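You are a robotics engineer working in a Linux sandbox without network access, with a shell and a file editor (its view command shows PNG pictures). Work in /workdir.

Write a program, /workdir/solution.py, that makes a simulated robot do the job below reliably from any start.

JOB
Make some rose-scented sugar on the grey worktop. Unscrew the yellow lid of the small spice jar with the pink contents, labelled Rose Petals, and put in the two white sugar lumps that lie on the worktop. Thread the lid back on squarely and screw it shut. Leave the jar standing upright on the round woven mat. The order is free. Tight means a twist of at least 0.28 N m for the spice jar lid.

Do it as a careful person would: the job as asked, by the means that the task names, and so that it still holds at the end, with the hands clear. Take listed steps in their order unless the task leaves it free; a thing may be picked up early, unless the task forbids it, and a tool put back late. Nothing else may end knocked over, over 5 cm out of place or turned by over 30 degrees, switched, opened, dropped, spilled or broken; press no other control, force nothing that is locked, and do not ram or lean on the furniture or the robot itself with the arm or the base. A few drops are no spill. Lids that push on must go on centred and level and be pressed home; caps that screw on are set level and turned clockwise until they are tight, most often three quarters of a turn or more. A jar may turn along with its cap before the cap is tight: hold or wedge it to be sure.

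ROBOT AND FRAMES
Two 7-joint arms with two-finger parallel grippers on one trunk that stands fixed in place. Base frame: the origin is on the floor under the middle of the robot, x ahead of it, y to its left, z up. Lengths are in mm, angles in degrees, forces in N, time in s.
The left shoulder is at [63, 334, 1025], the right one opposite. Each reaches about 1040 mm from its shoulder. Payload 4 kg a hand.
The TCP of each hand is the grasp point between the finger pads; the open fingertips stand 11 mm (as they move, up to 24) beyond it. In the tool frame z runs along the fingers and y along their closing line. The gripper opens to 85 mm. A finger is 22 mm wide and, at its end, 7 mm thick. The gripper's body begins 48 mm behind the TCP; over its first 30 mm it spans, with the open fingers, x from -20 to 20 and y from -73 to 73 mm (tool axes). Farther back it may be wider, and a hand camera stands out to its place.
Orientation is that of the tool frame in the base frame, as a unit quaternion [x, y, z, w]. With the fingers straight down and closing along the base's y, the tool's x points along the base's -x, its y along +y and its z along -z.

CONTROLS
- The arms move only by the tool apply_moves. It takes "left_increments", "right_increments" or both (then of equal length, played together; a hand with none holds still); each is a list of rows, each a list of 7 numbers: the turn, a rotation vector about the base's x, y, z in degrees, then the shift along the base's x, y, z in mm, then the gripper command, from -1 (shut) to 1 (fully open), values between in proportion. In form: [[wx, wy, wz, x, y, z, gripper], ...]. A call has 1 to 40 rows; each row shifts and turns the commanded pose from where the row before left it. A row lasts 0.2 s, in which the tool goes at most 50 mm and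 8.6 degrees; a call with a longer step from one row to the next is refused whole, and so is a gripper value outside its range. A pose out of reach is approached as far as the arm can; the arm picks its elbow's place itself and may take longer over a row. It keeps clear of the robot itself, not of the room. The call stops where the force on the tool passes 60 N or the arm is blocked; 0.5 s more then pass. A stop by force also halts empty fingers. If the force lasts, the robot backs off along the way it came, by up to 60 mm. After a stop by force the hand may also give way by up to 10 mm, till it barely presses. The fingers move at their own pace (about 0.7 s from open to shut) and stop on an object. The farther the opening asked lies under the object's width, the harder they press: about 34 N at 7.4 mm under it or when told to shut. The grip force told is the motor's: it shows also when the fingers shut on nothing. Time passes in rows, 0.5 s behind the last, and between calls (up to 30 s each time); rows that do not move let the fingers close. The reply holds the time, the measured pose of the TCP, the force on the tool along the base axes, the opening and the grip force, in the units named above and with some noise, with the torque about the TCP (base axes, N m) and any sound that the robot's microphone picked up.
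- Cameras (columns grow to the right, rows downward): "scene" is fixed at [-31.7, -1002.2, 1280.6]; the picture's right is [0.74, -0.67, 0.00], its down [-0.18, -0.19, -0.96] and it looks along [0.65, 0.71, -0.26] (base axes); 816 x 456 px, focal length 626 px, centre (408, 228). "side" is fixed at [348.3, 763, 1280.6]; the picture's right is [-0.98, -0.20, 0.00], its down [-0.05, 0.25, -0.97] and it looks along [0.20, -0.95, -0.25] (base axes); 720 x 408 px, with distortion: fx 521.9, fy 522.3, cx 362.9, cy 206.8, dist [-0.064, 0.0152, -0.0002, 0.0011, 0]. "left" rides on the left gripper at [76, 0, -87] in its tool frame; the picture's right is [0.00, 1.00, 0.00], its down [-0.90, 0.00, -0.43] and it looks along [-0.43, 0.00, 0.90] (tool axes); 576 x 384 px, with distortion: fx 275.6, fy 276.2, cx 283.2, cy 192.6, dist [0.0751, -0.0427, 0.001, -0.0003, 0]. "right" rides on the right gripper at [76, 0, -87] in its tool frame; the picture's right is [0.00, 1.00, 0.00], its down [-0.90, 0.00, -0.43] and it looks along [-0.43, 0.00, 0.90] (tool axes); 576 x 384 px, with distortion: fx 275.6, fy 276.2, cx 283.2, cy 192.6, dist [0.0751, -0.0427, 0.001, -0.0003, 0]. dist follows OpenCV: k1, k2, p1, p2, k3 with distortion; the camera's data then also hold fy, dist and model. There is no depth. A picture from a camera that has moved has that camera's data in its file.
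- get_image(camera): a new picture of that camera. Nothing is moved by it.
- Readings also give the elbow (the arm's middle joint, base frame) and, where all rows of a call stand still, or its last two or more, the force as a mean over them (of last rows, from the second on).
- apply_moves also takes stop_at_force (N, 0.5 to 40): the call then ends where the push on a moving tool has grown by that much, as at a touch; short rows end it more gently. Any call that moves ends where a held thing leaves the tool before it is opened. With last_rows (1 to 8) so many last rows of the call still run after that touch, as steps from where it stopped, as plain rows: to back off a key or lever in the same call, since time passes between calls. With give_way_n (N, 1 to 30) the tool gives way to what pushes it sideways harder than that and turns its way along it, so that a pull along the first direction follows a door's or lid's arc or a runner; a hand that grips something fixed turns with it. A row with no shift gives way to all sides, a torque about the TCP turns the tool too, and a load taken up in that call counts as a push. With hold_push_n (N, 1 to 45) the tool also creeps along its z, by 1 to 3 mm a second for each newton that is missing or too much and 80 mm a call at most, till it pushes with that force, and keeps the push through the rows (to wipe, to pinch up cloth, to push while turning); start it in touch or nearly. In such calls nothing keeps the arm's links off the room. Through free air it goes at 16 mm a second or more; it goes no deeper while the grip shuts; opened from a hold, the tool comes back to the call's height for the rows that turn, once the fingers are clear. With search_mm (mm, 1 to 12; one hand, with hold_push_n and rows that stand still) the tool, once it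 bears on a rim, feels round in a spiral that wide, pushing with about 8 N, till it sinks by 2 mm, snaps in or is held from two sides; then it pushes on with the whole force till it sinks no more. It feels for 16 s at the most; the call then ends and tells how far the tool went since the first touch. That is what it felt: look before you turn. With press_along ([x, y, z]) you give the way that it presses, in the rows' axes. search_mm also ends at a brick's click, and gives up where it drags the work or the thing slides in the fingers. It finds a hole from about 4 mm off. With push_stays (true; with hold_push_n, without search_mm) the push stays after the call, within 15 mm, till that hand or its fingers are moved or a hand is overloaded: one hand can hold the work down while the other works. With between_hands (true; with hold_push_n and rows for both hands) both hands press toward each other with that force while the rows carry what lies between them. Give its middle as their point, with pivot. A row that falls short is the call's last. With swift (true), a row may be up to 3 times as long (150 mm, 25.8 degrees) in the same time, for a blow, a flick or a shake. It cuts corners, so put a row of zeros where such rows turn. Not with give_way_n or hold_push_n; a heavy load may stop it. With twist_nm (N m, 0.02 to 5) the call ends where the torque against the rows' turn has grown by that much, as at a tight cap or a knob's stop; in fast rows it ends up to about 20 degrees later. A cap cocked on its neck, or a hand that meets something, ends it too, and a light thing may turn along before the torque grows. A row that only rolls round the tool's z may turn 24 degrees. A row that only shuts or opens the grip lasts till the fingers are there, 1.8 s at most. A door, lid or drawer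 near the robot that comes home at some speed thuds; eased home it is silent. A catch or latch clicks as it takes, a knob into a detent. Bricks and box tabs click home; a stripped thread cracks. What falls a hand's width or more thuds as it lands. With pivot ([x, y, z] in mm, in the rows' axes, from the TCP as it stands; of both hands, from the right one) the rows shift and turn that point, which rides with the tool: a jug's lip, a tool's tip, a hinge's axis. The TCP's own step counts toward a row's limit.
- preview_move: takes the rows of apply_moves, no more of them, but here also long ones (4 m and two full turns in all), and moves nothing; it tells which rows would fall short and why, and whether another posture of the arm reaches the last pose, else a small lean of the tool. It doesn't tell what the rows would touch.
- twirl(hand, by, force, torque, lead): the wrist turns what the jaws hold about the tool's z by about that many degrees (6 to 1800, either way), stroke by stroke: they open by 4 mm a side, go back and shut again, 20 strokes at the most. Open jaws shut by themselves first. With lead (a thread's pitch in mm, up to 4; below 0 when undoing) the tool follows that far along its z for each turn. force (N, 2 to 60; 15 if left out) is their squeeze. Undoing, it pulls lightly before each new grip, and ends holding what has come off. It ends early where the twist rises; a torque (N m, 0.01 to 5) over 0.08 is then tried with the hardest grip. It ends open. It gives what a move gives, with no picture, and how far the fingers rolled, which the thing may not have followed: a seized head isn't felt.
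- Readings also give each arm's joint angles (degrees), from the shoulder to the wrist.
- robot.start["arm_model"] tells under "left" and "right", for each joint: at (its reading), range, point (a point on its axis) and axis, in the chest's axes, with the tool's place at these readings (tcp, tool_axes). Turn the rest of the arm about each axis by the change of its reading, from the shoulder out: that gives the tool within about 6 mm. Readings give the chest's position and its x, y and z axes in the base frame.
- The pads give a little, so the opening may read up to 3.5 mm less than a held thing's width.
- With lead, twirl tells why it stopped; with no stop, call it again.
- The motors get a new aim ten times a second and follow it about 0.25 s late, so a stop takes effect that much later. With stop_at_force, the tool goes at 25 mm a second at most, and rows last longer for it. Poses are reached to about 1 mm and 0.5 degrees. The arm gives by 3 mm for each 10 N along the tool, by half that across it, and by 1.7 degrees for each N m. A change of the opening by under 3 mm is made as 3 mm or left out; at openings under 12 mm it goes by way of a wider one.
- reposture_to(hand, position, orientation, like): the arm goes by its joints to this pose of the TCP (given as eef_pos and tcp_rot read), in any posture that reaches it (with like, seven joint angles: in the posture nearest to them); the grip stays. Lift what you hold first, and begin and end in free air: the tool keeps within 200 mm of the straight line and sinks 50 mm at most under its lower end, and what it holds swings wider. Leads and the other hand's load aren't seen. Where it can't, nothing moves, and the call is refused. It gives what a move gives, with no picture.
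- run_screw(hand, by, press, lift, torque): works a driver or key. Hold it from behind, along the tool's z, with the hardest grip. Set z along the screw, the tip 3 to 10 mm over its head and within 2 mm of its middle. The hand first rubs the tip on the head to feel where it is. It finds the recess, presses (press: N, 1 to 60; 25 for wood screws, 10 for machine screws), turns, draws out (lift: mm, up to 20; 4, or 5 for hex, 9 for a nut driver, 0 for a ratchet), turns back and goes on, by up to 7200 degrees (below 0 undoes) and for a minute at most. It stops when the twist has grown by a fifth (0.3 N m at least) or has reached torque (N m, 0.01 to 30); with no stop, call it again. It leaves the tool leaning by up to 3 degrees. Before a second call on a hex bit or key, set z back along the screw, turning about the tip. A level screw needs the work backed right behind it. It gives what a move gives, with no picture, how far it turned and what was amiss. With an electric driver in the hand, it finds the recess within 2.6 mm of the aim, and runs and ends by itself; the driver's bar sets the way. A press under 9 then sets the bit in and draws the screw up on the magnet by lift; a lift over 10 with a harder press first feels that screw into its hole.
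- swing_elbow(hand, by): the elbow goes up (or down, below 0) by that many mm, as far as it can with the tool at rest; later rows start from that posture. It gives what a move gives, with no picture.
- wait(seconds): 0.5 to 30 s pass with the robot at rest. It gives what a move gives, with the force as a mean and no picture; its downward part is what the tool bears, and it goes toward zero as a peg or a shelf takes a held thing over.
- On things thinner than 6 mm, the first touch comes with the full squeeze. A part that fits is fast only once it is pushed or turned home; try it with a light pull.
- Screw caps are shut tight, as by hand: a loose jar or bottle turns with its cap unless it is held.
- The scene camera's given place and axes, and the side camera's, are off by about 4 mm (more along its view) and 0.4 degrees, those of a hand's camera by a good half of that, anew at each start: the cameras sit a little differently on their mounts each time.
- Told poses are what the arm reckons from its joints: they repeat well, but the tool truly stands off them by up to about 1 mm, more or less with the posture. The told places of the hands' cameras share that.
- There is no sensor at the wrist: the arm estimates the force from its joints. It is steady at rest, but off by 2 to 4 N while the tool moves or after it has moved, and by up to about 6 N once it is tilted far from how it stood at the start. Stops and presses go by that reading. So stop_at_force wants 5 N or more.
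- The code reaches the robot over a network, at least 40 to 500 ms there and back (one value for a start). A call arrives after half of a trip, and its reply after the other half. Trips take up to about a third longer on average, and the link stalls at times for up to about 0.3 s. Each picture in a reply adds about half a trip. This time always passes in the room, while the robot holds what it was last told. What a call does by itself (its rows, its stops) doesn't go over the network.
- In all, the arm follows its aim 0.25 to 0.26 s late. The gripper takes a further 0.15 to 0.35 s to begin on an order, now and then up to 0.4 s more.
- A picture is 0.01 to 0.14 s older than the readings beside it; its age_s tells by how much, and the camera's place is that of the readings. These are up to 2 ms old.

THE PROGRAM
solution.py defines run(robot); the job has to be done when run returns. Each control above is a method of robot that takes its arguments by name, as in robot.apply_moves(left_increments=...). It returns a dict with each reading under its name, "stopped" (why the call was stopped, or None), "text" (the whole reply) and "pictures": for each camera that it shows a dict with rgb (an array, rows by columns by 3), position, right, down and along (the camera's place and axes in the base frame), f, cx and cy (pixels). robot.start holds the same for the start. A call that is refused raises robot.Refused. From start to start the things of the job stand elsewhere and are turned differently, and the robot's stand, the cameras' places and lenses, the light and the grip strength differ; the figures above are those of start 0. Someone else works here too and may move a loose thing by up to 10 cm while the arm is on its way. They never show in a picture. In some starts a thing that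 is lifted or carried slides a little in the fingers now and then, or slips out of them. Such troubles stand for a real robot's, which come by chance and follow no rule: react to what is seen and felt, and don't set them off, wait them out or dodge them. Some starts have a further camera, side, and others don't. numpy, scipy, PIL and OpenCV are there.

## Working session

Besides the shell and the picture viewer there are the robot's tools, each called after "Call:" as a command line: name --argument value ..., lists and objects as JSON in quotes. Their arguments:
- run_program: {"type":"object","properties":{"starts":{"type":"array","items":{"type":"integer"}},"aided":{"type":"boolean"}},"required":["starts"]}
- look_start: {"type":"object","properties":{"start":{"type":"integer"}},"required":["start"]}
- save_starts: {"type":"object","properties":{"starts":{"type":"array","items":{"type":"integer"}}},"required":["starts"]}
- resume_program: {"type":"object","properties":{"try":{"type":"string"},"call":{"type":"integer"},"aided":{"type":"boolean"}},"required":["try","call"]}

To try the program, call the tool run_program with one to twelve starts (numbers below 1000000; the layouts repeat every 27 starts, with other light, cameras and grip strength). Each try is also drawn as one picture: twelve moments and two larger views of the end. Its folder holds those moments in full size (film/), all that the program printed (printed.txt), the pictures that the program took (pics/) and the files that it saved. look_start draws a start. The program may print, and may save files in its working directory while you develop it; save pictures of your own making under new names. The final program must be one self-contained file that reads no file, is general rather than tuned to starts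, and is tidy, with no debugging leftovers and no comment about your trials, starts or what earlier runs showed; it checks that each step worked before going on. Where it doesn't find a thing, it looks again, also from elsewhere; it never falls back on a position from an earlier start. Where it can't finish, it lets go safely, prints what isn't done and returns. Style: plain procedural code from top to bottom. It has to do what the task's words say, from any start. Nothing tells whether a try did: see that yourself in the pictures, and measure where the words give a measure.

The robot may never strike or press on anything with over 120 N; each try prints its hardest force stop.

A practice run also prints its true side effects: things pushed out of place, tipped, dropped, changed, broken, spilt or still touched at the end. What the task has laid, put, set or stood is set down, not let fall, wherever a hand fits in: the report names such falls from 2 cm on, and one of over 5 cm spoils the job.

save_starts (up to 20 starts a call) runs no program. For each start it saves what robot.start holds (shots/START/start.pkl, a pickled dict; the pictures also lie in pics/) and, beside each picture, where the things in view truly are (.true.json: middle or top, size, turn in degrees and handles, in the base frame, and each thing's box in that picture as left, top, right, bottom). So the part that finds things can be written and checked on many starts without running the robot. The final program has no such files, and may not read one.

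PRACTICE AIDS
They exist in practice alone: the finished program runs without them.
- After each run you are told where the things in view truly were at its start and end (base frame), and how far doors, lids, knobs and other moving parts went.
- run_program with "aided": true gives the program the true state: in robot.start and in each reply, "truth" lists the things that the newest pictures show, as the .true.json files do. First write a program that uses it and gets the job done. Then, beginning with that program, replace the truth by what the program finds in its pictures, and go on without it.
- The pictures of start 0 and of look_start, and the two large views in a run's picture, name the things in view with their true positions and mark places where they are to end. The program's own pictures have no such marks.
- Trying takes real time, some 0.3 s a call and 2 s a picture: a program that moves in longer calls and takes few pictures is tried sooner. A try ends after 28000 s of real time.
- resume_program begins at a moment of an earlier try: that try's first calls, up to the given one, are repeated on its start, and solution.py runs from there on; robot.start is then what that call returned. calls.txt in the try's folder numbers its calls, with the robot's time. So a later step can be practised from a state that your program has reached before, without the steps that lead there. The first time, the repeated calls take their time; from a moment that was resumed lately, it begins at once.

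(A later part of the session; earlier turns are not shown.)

View /workdir/dev/m0.png

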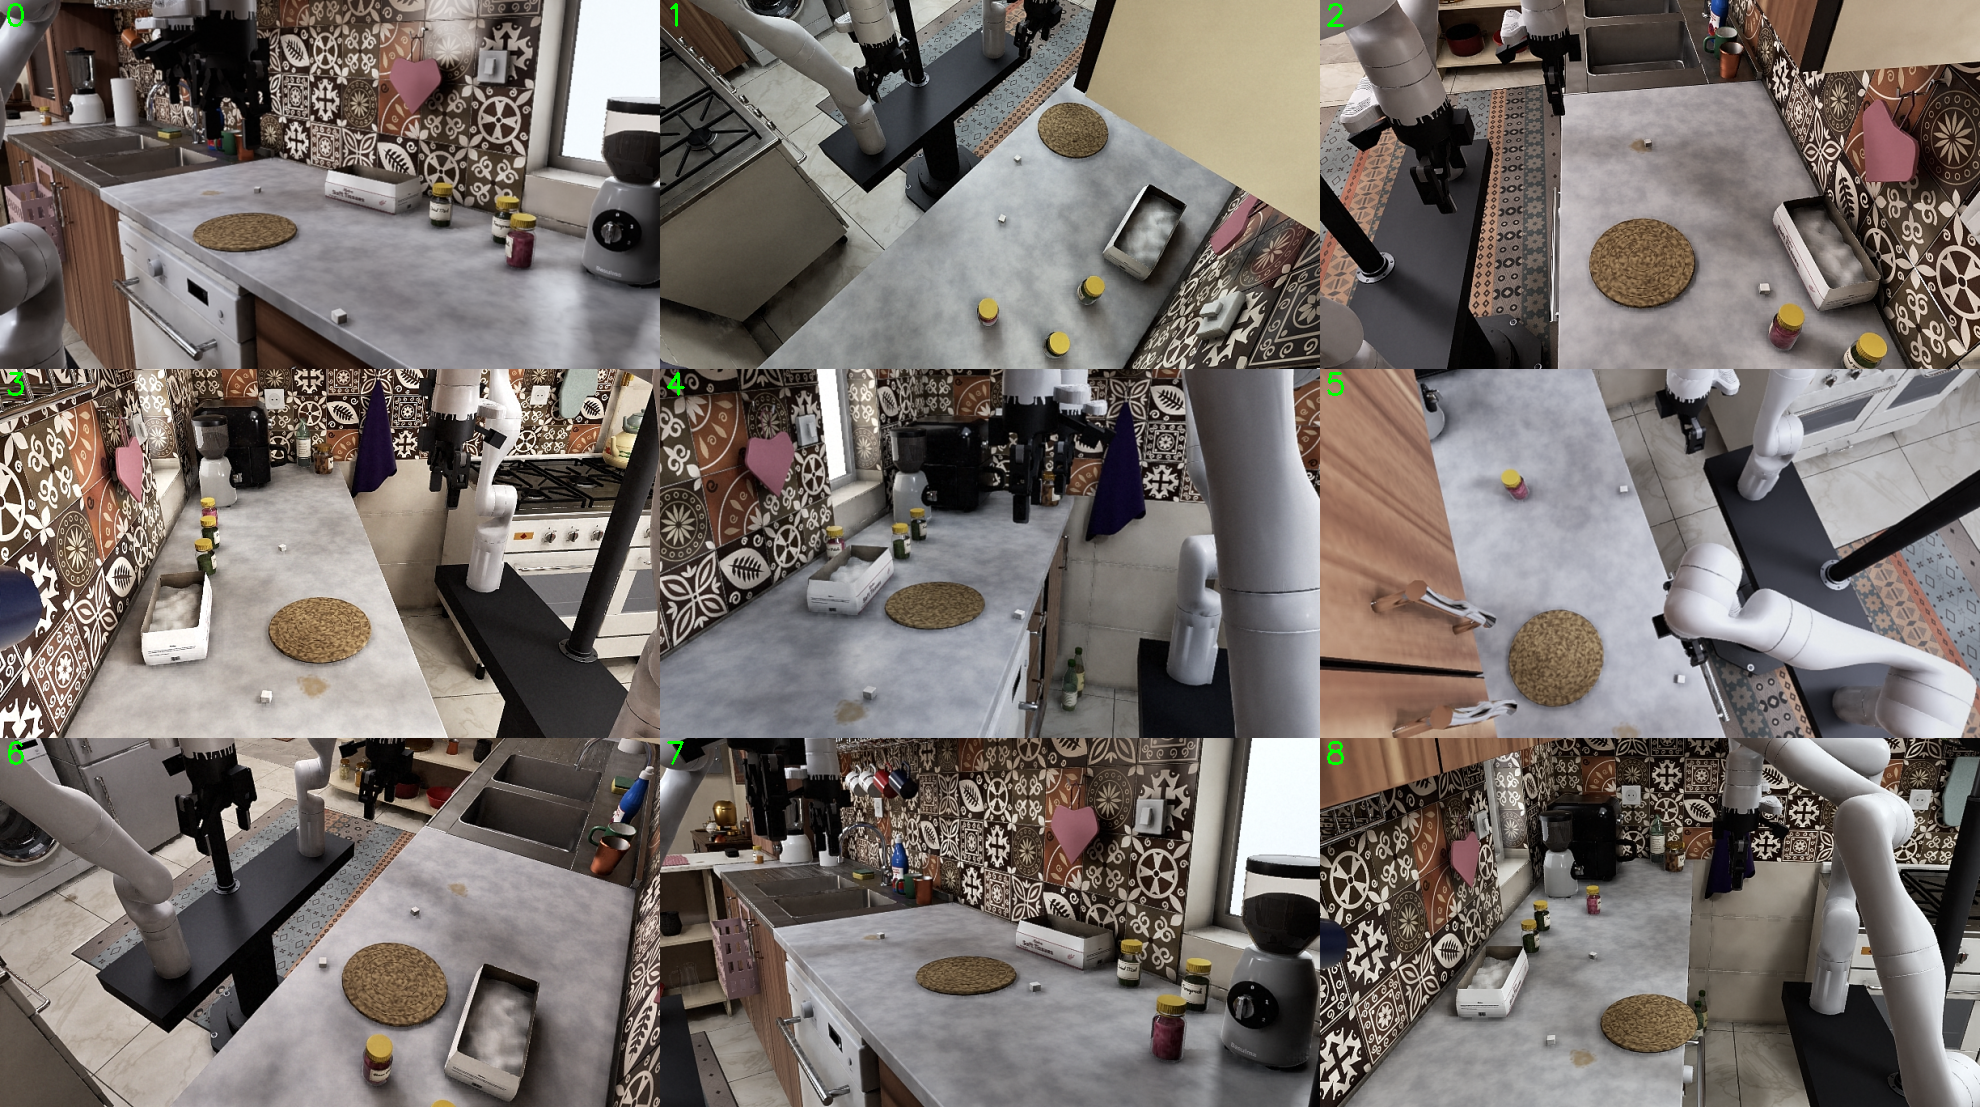

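View /workdir/dev/m1.png

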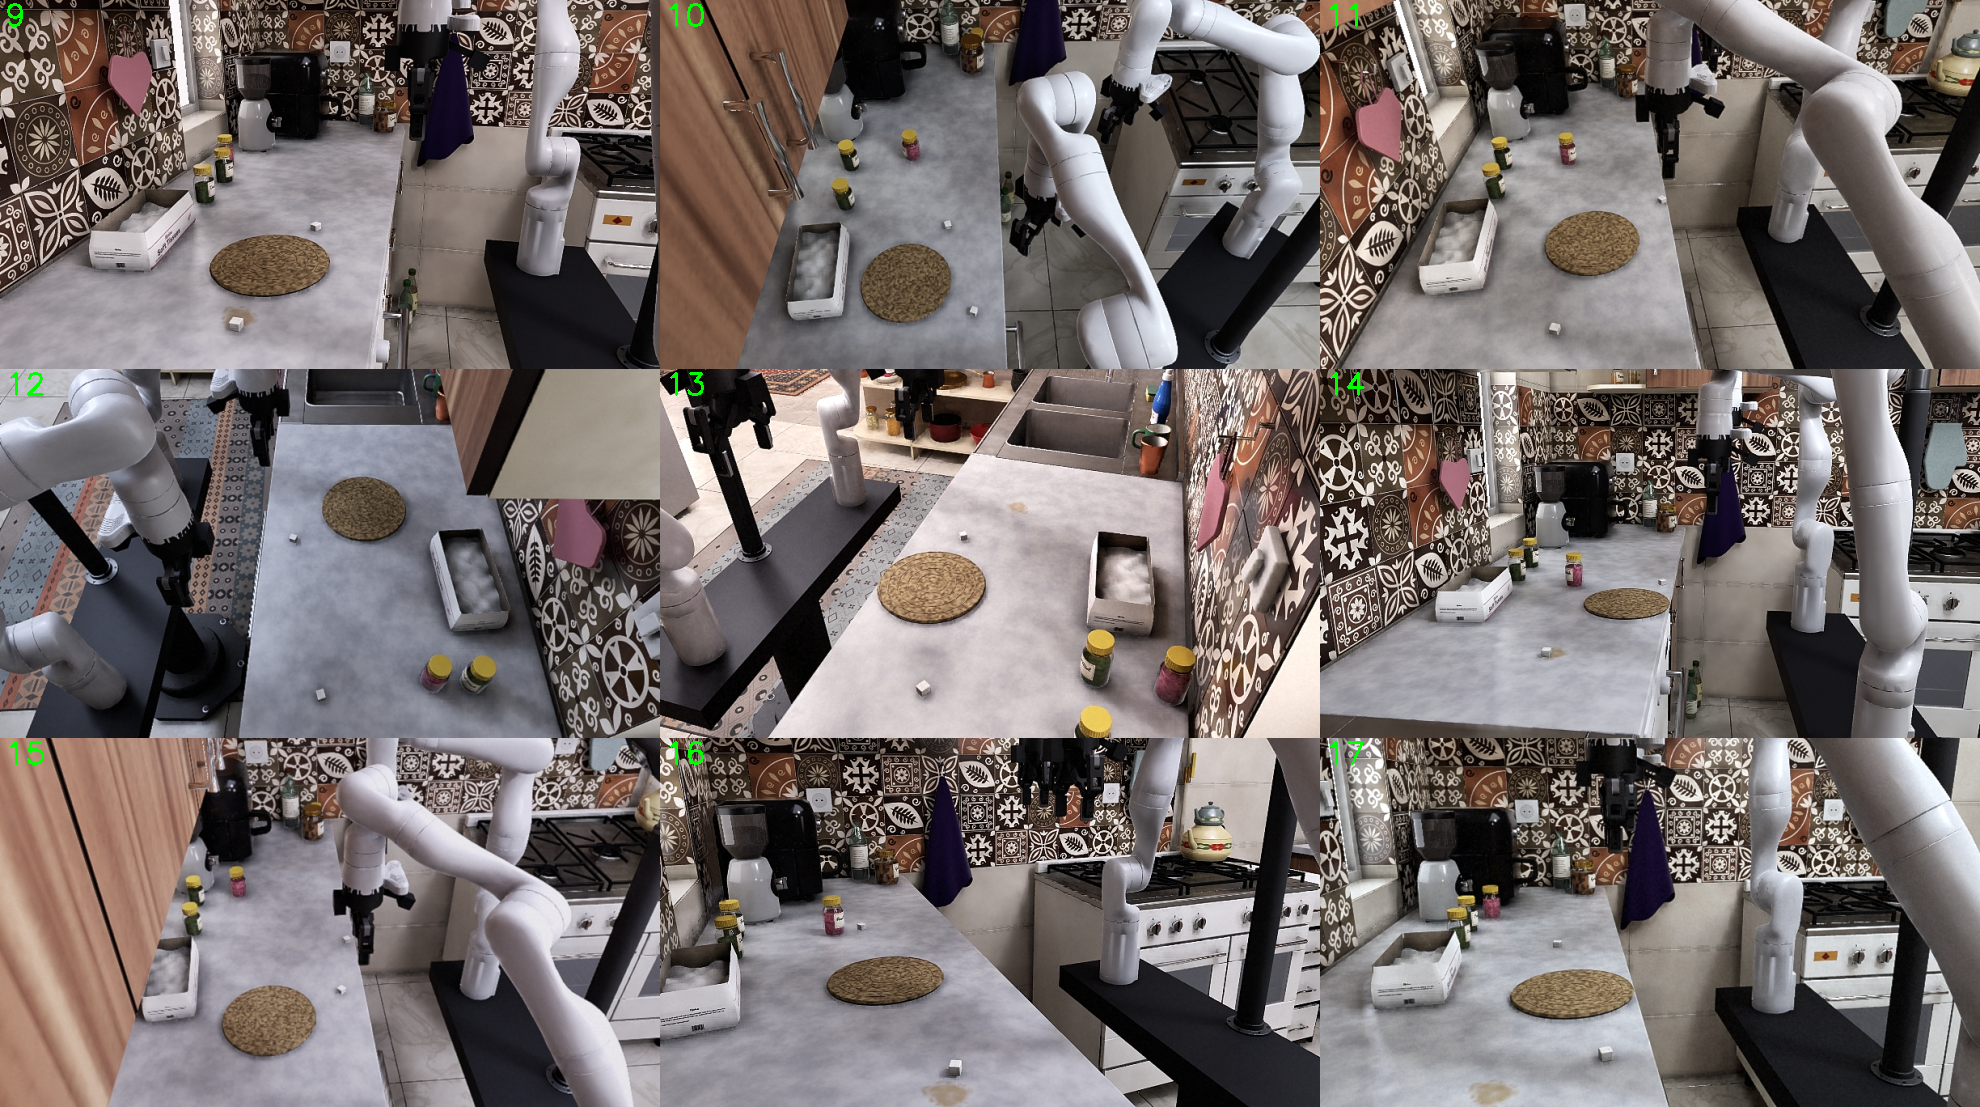

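View /workdir/dev/m2.png

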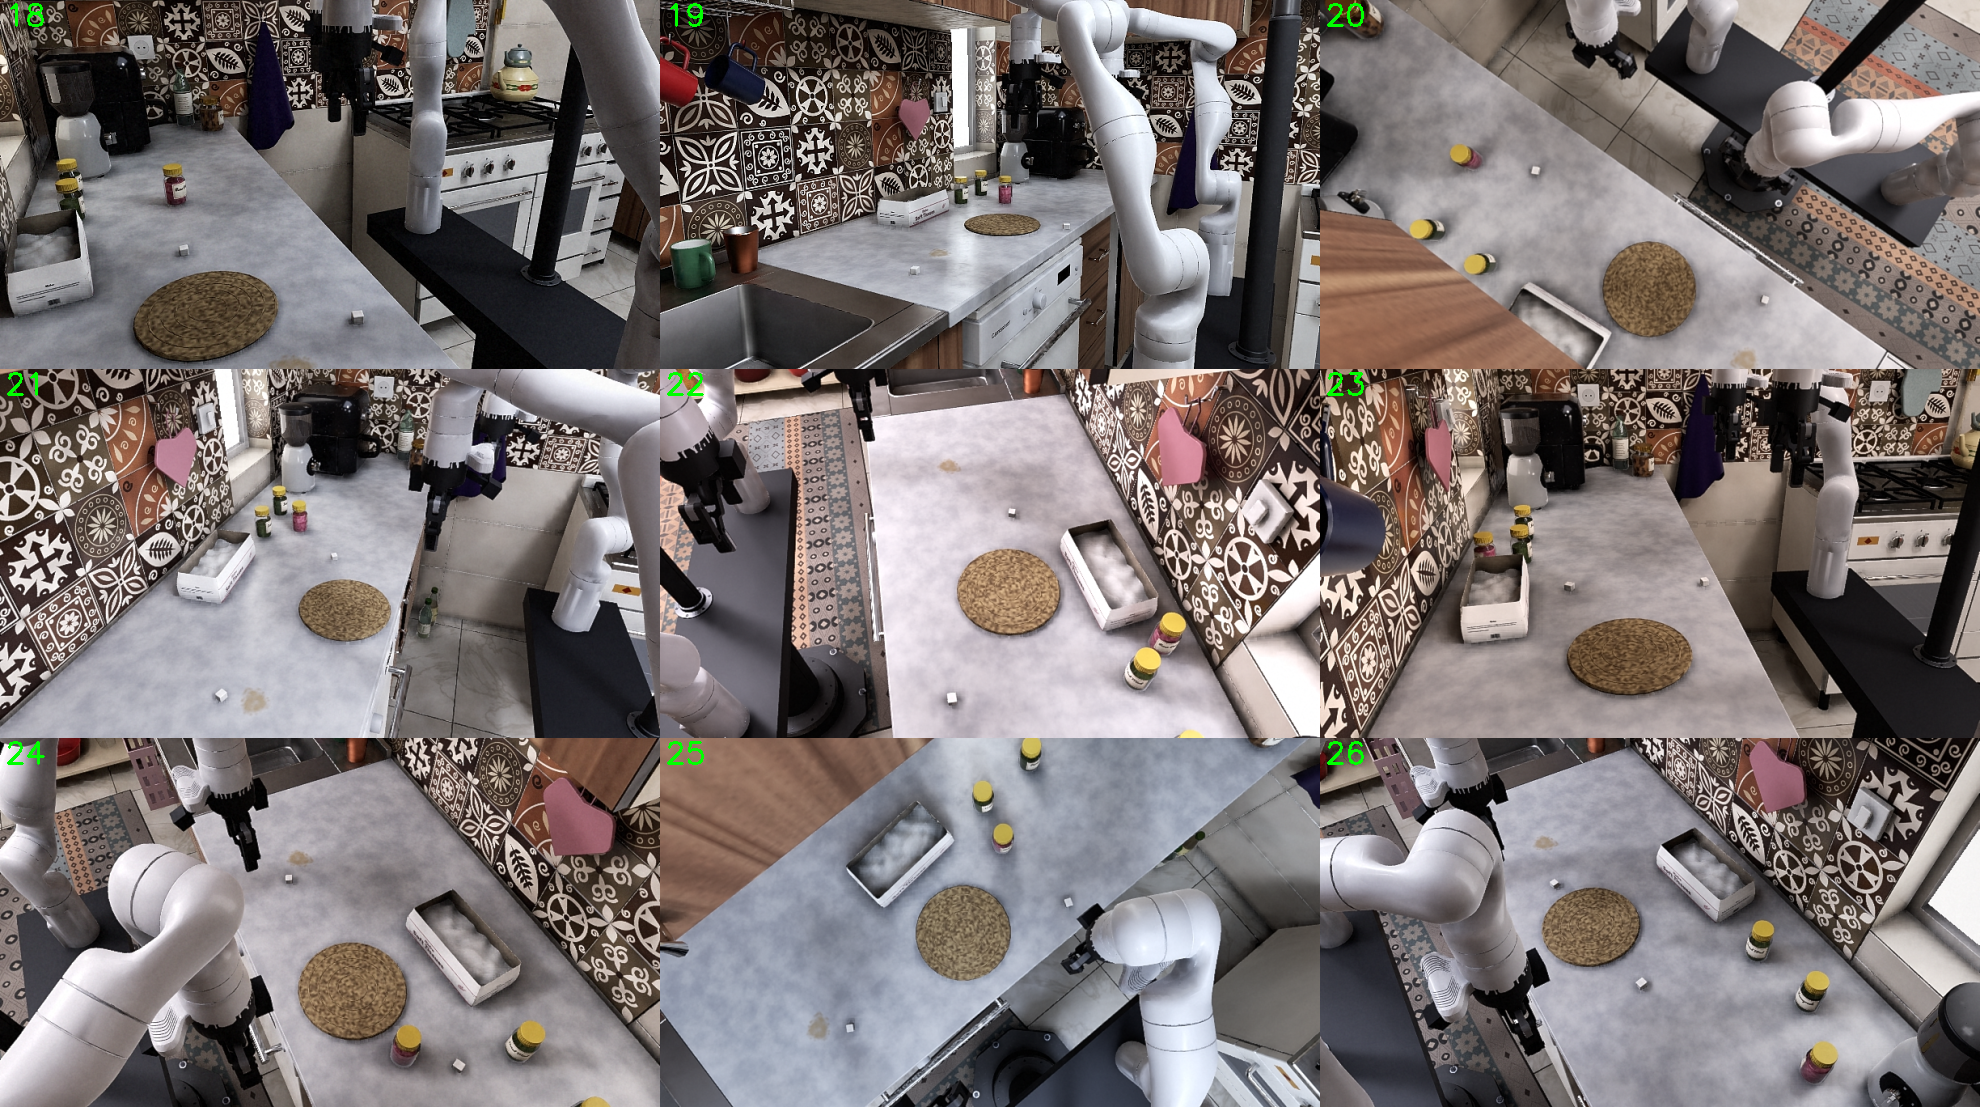

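```bash
cd /workdir; cat > dev/summ2.py <<'E'
import pickle,json,glob,sys,os
import numpy as np
for s in range(40):
    T={}
    for f in glob.glob(f'shots/{s}/pics/*.true.json'):
        for t in json.load(open(f))['things']:
            T[t['name']]=t
    d=pickle.load(open(f'shots/{s}/start.pkl','rb'))
    t=T.get('dishwasher program dial')
    P=d['pictures']
    print(s,t and (t['pivot'],t['axis']),[n for n in T if not any(k in n for k in('dish','jar','lump','mat'))],[(c,P[c]['rgb'].shape[:2],P[c]['f']) for c in P], d['left_joint angles'],d['right_joint angles'])
E
python3 dev/summ2.py
```

```text
0 ([419.0, 90.0, 772.0], [1.0, 0.0, 0.0]) [] [('scene', (456, 816), 626.4), ('right', (384, 576), 275.6), ('left', (384, 576), 275.6), ('side', (408, 720), 521.9)] [39.7, 34.3, -4.1, 35.7, 2.5, 110.0, 137.7] [-53.3, -5.2, -23.8, 87.9, -2.0, 96.7, -150.6]
1 ([469.0, 140.0, 772.0], [1.0, 0.0, 0.0]) [] [('scene', (456, 816), 448.9), ('right', (384, 576), 275.6), ('left', (384, 576), 275.6), ('side', (408, 720), 430.7)] [35.4, 28.3, -3.9, 46.0, 1.9, 105.7, 141.7] [87.3, -22.0, 54.7, 86.7, 18.6, 105.5, 150.5]
2 ([419.0, 90.0, 772.0], [1.0, 0.0, 0.0]) [] [('scene', (456, 816), 566.0), ('right', (384, 576), 275.6), ('left', (384, 576), 275.6), ('side', (408, 720), 500.7)] [28.6, 25.3, -11.6, 51.5, 5.1, 103.6, 142.1] [95.4, -9.9, 56.7, 79.0, 8.6, 106.4, 143.3]
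3 ([419.0, 90.0, 772.0], [1.0, 0.0, 0.0]) [] [('scene', (456, 816), 534.5), ('right', (384, 576), 275.6), ('left', (384, 576), 275.6), ('side', (408, 720), 521.9)] [38.3, 15.6, -4.5, 59.9, 1.3, 104.5, 137.7] [80.5, -11.1, 43.6, 76.0, 8.3, 111.9, 145.7]
4 ([419.0, 40.0, 772.0], [1.0, 0.0, 0.0]) [] [('scene', (456, 816), 626.4), ('right', (384, 576), 275.6), ('left', (384, 576), 275.6), ('side', (408, 720), 521.9)] [39.6, 16.9, -3.4, 54.9, 1.0, 108.2, 137.5] [-66.1, 17.8, -99.3, 83.2, 17.8, 99.4, 149.4]
5 ([419.0, 90.0, 772.0], [1.0, 0.0, 0.0]) [] [('scene', (456, 816), 551.4), ('right', (384, 576), 275.6), ('left', (384, 576), 275.6), ('side', (408, 720), 521.9)] [28.2, 28.0, -17.2, 47.8, 8.4, 105.2, 138.6] [80.2, -15.9, 56.0, 84.0, 13.6, 104.7, 158.3]
6 ([419.0, 90.0, 772.0], [1.0, 0.0, 0.0]) [] [('scene', (456, 816), 509.5), ('right', (384, 576), 275.6), ('left', (384, 576), 275.6), ('side', (408, 720), 521.9)] [40.0, 30.1, 3.2, 43.0, -1.7, 107.0, 142.4] [105.4, -25.8, 59.3, 78.6, 24.1, 113.1, 141.1]
7 ([419.0, 90.0, 772.0], [1.0, 0.0, 0.0]) [] [('scene', (456, 816), 626.4), ('right', (384, 576), 275.6), ('left', (384, 576), 275.6), ('side', (408, 720), 506.1)] [41.1, 33.5, 0.6, 36.8, -0.4, 109.6, 139.4] [-78.8, -14.9, -45.2, 77.1, -11.4, 113.1, -150.0]
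8 None [] [('scene', (456, 816), 626.4), ('right', (384, 576), 275.6), ('left', (384, 576), 275.6), ('side', (408, 720), 521.9)] [50.0, 28.0, 3.5, 34.1, -1.9, 117.4, 132.2] [-6.8, -0.9, 10.2, 77.1, 0.2, 103.8, -162.9]
9 ([419.0, 90.0, 772.0], [1.0, 0.0, 0.0]) [] [('scene', (456, 816), 590.3), ('right', (384, 576), 275.6), ('left', (384, 576), 275.6), ('side', (408, 720), 521.9)] [46.1, 14.3, 7.1, 67.0, -1.7, 98.9, 140.5] [94.9, -12.6, 69.6, 80.6, 12.3, 103.6, 157.1]
10 None [] [('scene', (456, 816), 626.4), ('right', (384, 576), 275.6), ('left', (384, 576), 275.6), ('side', (408, 720), 521.9)] [86.4, -24.1, 49.9, 78.9, 20.1, 115.5, 149.9] [43.9, 20.3, -1.3, 51.6, 0.4, 108.0, 135.1]
11 ([419.0, 90.0, 772.0], [1.0, 0.0, 0.0]) [] [('scene', (456, 816), 515.6), ('right', (384, 576), 275.6), ('left', (384, 576), 275.6), ('side', (408, 720), 521.9)] [42.9, 40.0, -5.6, 25.4, 3.9, 114.8, 134.5] [-27.1, -4.2, -0.2, 78.1, 0.0, 106.1, -153.1]
12 ([419.0, 90.0, 772.0], [1.0, 0.0, 0.0]) [] [('scene', (456, 816), 531.9), ('right', (384, 576), 275.6), ('left', (384, 576), 275.6), ('side', (408, 720), 512.6)] [33.0, 27.3, -6.9, 47.8, 3.3, 104.9, 141.7] [-62.2, 16.6, -94.7, 82.2, 16.8, 99.0, 150.0]
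13 ([419.0, 90.0, 772.0], [1.0, 0.0, 0.0]) [] [('scene', (456, 816), 626.4), ('right', (384, 576), 275.6), ('left', (384, 576), 275.6), ('side', (408, 720), 521.9)] [38.3, 30.7, -1.3, 41.9, 0.7, 107.4, 140.8] [98.2, -22.2, 58.7, 75.4, 20.8, 115.0, 147.6]
14 ([469.0, 140.0, 772.0], [1.0, 0.0, 0.0]) [] [('scene', (456, 816), 626.4), ('right', (384, 576), 275.6), ('left', (384, 576), 275.6), ('side', (408, 720), 521.9)] [32.6, 11.5, -7.8, 70.7, 1.5, 98.0, 139.9] [29.5, 2.2, 0.3, 69.3, -0.1, 108.6, 150.8]
15 ([419.0, 90.0, 772.0], [1.0, 0.0, 0.0]) [] [('scene', (456, 816), 626.4), ('right', (384, 576), 275.6), ('left', (384, 576), 275.6), ('side', (408, 720), 521.9)] [38.4, 36.4, -12.6, 32.6, 7.9, 111.6, 134.5] [-1.9, 0.4, 11.0, 83.1, -0.2, 96.4, -167.1]
16 None [] [('scene', (456, 816), 618.9), ('right', (384, 576), 275.6), ('left', (384, 576), 275.6), ('side', (408, 720), 521.9)] [50.7, 29.4, 0.3, 36.3, -0.2, 114.3, 129.6] [-88.4, -17.7, -55.4, 80.9, -15.3, 108.7, -150.6]
17 ([419.0, 90.0, 772.0], [1.0, 0.0, 0.0]) [] [('scene', (456, 816), 626.4), ('right', (384, 576), 275.6), ('left', (384, 576), 275.6), ('side', (408, 720), 521.9)] [41.5, 33.4, 1.9, 37.2, -1.1, 109.4, 139.8] [24.0, 8.5, 58.4, 77.9, -7.3, 97.5, -146.9]
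18 ([419.0, 90.0, 772.0], [1.0, 0.0, 0.0]) [] [('scene', (456, 816), 586.5), ('right', (384, 576), 275.6), ('left', (384, 576), 275.6), ('side', (408, 720), 521.9)] [36.8, 31.1, -5.4, 41.5, 2.9, 107.5, 139.4] [-31.3, 4.7, 33.0, 79.3, -2.6, 96.7, -116.1]
19 ([419.0, 40.0, 772.0], [1.0, 0.0, 0.0]) [] [('scene', (456, 816), 626.4), ('right', (384, 576), 275.6), ('left', (384, 576), 275.6), ('side', (408, 720), 516.5)] [33.8, 30.2, -8.4, 37.6, 4.5, 112.4, 140.7] [109.8, -25.5, 66.2, 86.7, 23.6, 103.0, 139.7]
20 ([469.0, 90.0, 772.0], [1.0, 0.0, 0.0]) [] [('scene', (456, 816), 591.2), ('right', (384, 576), 275.6), ('left', (384, 576), 275.6), ('side', (408, 720), 463.3)] [50.9, 27.2, 0.0, 47.8, 0.0, 105.0, 129.1] [-11.6, -1.0, 4.2, 84.6, -0.1, 96.5, -164.3]
21 ([519.0, 190.0, 772.0], [1.0, 0.0, 0.0]) [] [('scene', (456, 816), 520.0), ('right', (384, 576), 275.6), ('left', (384, 576), 275.6), ('side', (408, 720), 521.9)] [32.4, 25.3, -4.8, 50.9, 1.8, 103.5, 143.5] [-60.6, 14.9, -91.4, 81.7, 15.4, 98.5, 151.5]
22 ([419.0, 90.0, 772.0], [1.0, 0.0, 0.0]) [] [('scene', (456, 816), 592.1), ('right', (384, 576), 275.6), ('left', (384, 576), 275.6), ('side', (408, 720), 521.9)] [29.8, 26.3, -11.2, 49.8, 5.2, 104.3, 141.4] [85.9, -17.2, 41.1, 75.9, 12.6, 116.6, 139.7]
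23 ([419.0, 90.0, 772.0], [1.0, 0.0, 0.0]) [] [('scene', (456, 816), 617.2), ('right', (384, 576), 275.6), ('left', (384, 576), 275.6), ('side', (408, 720), 521.9)] [31.8, 14.9, -12.8, 61.2, 3.4, 104.2, 136.7] [-34.2, 14.6, -68.3, 75.9, 13.8, 98.3, 148.6]
24 ([419.0, 90.0, 772.0], [1.0, 0.0, 0.0]) [] [('scene', (456, 816), 597.2), ('right', (384, 576), 275.6), ('left', (384, 576), 275.6), ('side', (408, 720), 458.4)] [37.8, 28.6, 0.7, 45.3, -0.3, 106.0, 142.7] [99.1, -25.2, 59.7, 89.5, 22.1, 102.9, 143.2]
25 None [] [('scene', (456, 816), 555.2), ('right', (384, 576), 275.6), ('left', (384, 576), 275.6), ('side', (408, 720), 493.9)] [44.1, 22.8, -1.4, 41.8, 0.5, 115.3, 134.7] [62.8, 17.3, 94.7, 80.4, -17.6, 100.6, -151.2]
26 ([419.0, 90.0, 772.0], [1.0, 0.0, 0.0]) [] [('scene', (456, 816), 626.4), ('right', (384, 576), 275.6), ('left', (384, 576), 275.6), ('side', (408, 720), 521.9)] [41.5, 36.4, -3.2, 31.6, 2.2, 112.0, 136.5] [69.8, 15.4, 107.2, 84.6, -15.0, 99.8, -144.6]
27 ([419.0, 90.0, 772.0], [1.0, 0.0, 0.0]) [] [('scene', (456, 816), 598.7), ('right', (384, 576), 275.6), ('left', (384, 576), 275.6), ('side', (408, 720), 521.9)] [40.3, 32.8, 0.1, 38.4, 0.0, 108.9, 139.7] [-120.5, -15.0, -81.7, 82.2, -15.1, 99.6, -143.5]
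28 ([469.0, 140.0, 772.0], [1.0, 0.0, 0.0]) [] [('scene', (456, 816), 626.4), ('right', (384, 576), 275.6), ('left', (384, 576), 275.6), ('side', (408, 720), 482.2)] [43.8, 39.7, -1.9, 25.7, 1.4, 114.7, 135.4] [8.3, 7.7, 42.7, 77.0, -5.3, 97.3, -146.6]
29 ([419.0, 90.0, 772.0], [1.0, 0.0, 0.0]) [] [('scene', (456, 816), 599.8), ('right', (384, 576), 275.6), ('left', (384, 576), 275.6), ('side', (408, 720), 521.9)] [39.8, 15.9, -2.8, 60.0, 0.8, 104.1, 137.7] [-57.9, 14.4, -88.3, 81.0, 14.6, 98.2, 151.9]
30 ([419.0, 90.0, 772.0], [1.0, 0.0, 0.0]) [] [('scene', (456, 816), 600.6), ('right', (384, 576), 275.6), ('left', (384, 576), 275.6), ('side', (408, 720), 521.9)] [30.8, 27.1, -10.7, 48.6, 5.0, 104.7, 140.9] [40.6, 17.9, 77.1, 74.3, -18.1, 100.8, -147.7]
31 ([419.0, 40.0, 772.0], [1.0, 0.0, 0.0]) [] [('scene', (456, 816), 563.9), ('right', (384, 576), 275.6), ('left', (384, 576), 275.6), ('side', (408, 720), 515.3)] [37.3, 31.1, -1.5, 36.1, 0.8, 112.8, 141.7] [63.7, 16.6, 95.6, 81.0, -16.8, 100.3, -150.8]
32 ([419.0, 90.0, 772.0], [1.0, 0.0, 0.0]) [] [('scene', (456, 816), 626.4), ('right', (384, 576), 275.6), ('left', (384, 576), 275.6), ('side', (408, 720), 521.9)] [41.6, 37.9, -6.7, 29.0, 4.7, 113.1, 134.9] [-123.5, -17.9, -83.3, 80.7, -18.4, 100.8, -143.1]
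33 ([419.0, 90.0, 772.0], [1.0, 0.0, 0.0]) [] [('scene', (456, 816), 578.1), ('right', (384, 576), 275.6), ('left', (384, 576), 275.6), ('side', (408, 720), 521.9)] [33.9, 26.7, -4.2, 48.8, 2.0, 104.6, 142.9] [80.7, -15.7, 56.6, 84.6, 13.4, 103.8, 158.2]
34 ([419.0, 90.0, 772.0], [1.0, 0.0, 0.0]) [] [('scene', (456, 816), 582.0), ('right', (384, 576), 275.6), ('left', (384, 576), 275.6), ('side', (408, 720), 521.9)] [50.3, 27.3, -1.4, 47.5, 0.7, 105.1, 128.6] [1.0, 11.3, 38.7, 72.9, -7.2, 98.2, -143.9]
35 ([469.0, 40.0, 772.0], [1.0, 0.0, 0.0]) [] [('scene', (456, 816), 561.1), ('right', (384, 576), 275.6), ('left', (384, 576), 275.6), ('side', (408, 720), 447.4)] [35.0, 27.7, -3.4, 47.1, 1.7, 105.2, 142.3] [-12.1, -1.6, 6.0, 80.1, 0.3, 101.7, -161.9]
36 ([419.0, 90.0, 772.0], [1.0, 0.0, 0.0]) [] [('scene', (456, 816), 626.4), ('right', (384, 576), 275.6), ('left', (384, 576), 275.6), ('side', (408, 720), 521.9)] [37.0, 13.2, -4.1, 68.6, 1.0, 98.3, 139.4] [5.8, 1.5, 16.7, 82.1, -0.4, 96.4, -169.0]
37 None [] [('scene', (456, 816), 518.9), ('right', (384, 576), 275.6), ('left', (384, 576), 275.6), ('side', (408, 720), 521.9)] [111.1, -28.7, 76.9, 80.2, 28.9, 104.8, 152.0] [43.1, 17.6, 0.1, 57.9, -0.1, 104.4, 137.0]
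38 ([419.0, 90.0, 772.0], [1.0, 0.0, 0.0]) [] [('scene', (456, 816), 626.4), ('right', (384, 576), 275.6), ('left', (384, 576), 275.6), ('side', (408, 720), 521.9)] [38.2, 32.6, -4.9, 39.0, 2.7, 108.7, 138.5] [2.5, 3.7, 34.2, 80.2, -2.1, 96.6, -148.7]
39 None [] [('scene', (456, 816), 626.4), ('right', (384, 576), 275.6), ('left', (384, 576), 275.6), ('side', (408, 720), 521.9)] [45.4, 23.4, -0.5, 42.4, 0.2, 114.3, 134.3] [83.8, -17.8, 56.0, 80.2, 15.5, 109.2, 156.1]
```

Call:
look_start --start 10

```text
time: 0.0
left_eef_pos: [298.9, 349.3, 1239.8]
left_tcp_rot: [0.0, 1.0, -0.002, 0.001]
left_force: [0.0, 0.0, 0.0]
left_wrist_torque: [0.0, 0.0, 0.0]
left_width: 85.3
left_gripper_force: 0.0
left_joint angles: [86.4, -24.1, 49.9, 78.9, 20.1, 115.5, 149.9]
left_elbow: [57.1, 497.2, 1410.8]
right_eef_pos: [375.7, -16.4, 1207.3]
right_tcp_rot: [0.0, 1.0, 0.0, 0.0]
right_force: [0.0, 0.0, 0.0]
right_wrist_torque: [0.0, 0.0, 0.0]
right_width: 85.3
right_gripper_force: 0.0
right_joint angles: [43.9, 20.3, -1.3, 51.6, 0.4, 108.0, 135.1]
right_elbow: [168.9, -232.9, 1419.0]
chest position: [0.1, 0.1, 1024.9]
chest axes: [[1.0, 0.0004, 0.0], [-0.0004, 1.0, 0.0], [0.0, 0.0, 1.0]]
pictures: runs/003_start10/pics/000_scene.png, runs/003_start10/pics/000_right.png, runs/003_start10/pics/000_left.png, runs/003_start10/pics/000_side.png
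```

```bash
cd /workdir; python3 -c "
import cv2,numpy as np
p='runs/003_start10/pics/000_'
a=[cv2.imread(p+n+'.png') for n in ('scene','side','left','right')]
c=np.zeros((456+384,816+720,3),np.uint8)
c[:456,:816]=a[0];c[:408,816:]=a[1];c[456:,:576]=a[2];c[456:,816:816+576]=a[3]
cv2.imwrite('dev/t.png',c)"; cat shots/10/pics/000_side.json; cat shots/10/pics/000_scene.json
```

```text
{"position": [886.9, -519.4, 1335.4], "right": [0.9334, 0.3589, 0.0], "down": [0.1145, -0.2978, -0.9477], "along": [-0.3402, 0.8846, -0.3191], "f": 521.9, "cx": 362.9, "cy": 206.8, "fy": 522.3, "dist": [-0.064, 0.0152, -0.0002, 0.0011, 0], "model": "radial", "age_s": 0.021}{"position": [-19.9, 808.3, 1989.9], "right": [-0.7202, -0.6937, 0.0], "down": [-0.5162, 0.5359, -0.6682], "along": [0.4635, -0.4812, -0.744], "f": 626.4, "cx": 408.0, "cy": 228.0, "age_s": 0.021}
```

View /workdir/dev/t.png

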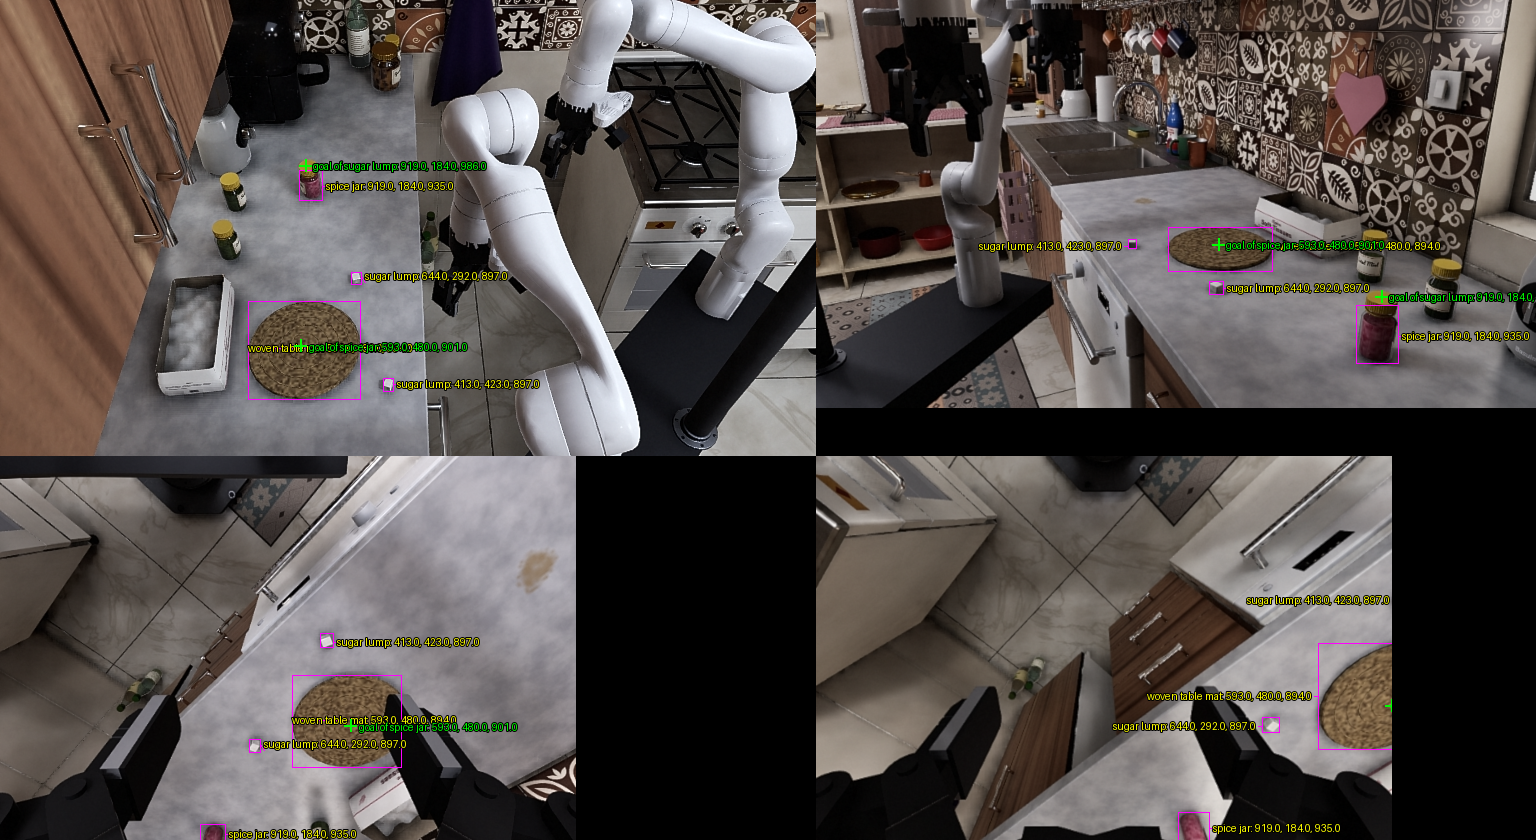

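```bash
cd /workdir; cat > dev/util.py <<'E'
import pickle,json,glob,cv2,numpy as np
def load(s): return pickle.load(open(f'/workdir/shots/{s}/start.pkl','rb'))
def truth(s):
    T={}
    for f in glob.glob(f'/workdir/shots/{s}/pics/*.true.json'):
        for t in json.load(open(f))['things']: T[(t['name'],tuple(t['centre']))]=t
    return list(T.values())
def proj(c,P):
    d=np.asarray(P,float)-c['position']
    z=d@c['along']; x=d@c['right']/z; y=d@c['down']/z
    k=c.get('dist',[0]*5); r=x*x+y*y
    ok=(z>1)&(r<2.2)
    g=1+k[0]*r+k[1]*r*r+k[4]*r**3
    u=x*g+2*k[2]*x*y+k[3]*(r+2*x*x); v=y*g+k[2]*(r+2*y*y)+2*k[3]*x*y
    return np.stack([np.where(ok,u*c['f']+c['cx'],-99),np.where(ok,v*c.get('fy',c['f'])+c['cy'],-99)],-1)
def ortho(c,z=890,xr=(300,1150),yr=(-1100,800),st=2):
    X,Y=np.meshgrid(np.arange(xr[1],xr[0],-st),np.arange(yr[1],yr[0],-st),indexing='ij')
    uv=proj(c,np.stack([X,Y,np.full_like(X,z)],-1)).astype(np.float32)
    return cv2.remap(c['rgb'],uv[...,0],uv[...,1],cv2.INTER_LINEAR)
def loadpic(p):
    c=json.load(open(p[:-4]+'.json'))
    for k in('position','right','down','along'): c[k]=np.array(c[k])
    c['rgb']=cv2.imread(p)[:,:,::-1].copy(); return c
E
cd dev; python3 -c "
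from util import *
o=[]
for s in (27,13,22,6):
    im=ortho(load(s)['pictures']['scene'])[:,:,::-1].copy()
    for x in range(300,1150,100): cv2.line(im,(0,(1150-x)//2),(950,(1150-x)//2),(0,255,0),1); cv2.putText(im,str(x),(0,(1150-x)//2),0,.4,(0,255,255))
    for y in range(-1100,800,100): cv2.line(im,((800-y)//2,0),((800-y)//2,425),(0,255,0),1); cv2.putText(im,str(y),((800-y)//2,420),0,.4,(0,255,255))
    o.append(im)
cv2.imwrite('t.png',np.vstack([np.hstack(o[:2]),np.hstack(o[2:])]))
o=[]
for s,c,b in ((15,'scene',(380,60,540,300)),(11,'scene',(360,10,520,250)),(2,'scene',(50,40,210,280)),(6,'scene',(190,0,350,240))):
    im=load(s)['pictures'][c]['rgb'][b[1]:b[3],b[0]:b[2],::-1]
    o.append(cv2.resize((255*(im/255.)**.55).astype(np.uint8),None,fx=3,fy=3,interpolation=cv2.INTER_CUBIC))
cv2.imwrite('t2.png',np.hstack(o))
"
```

```text
(no output)
```

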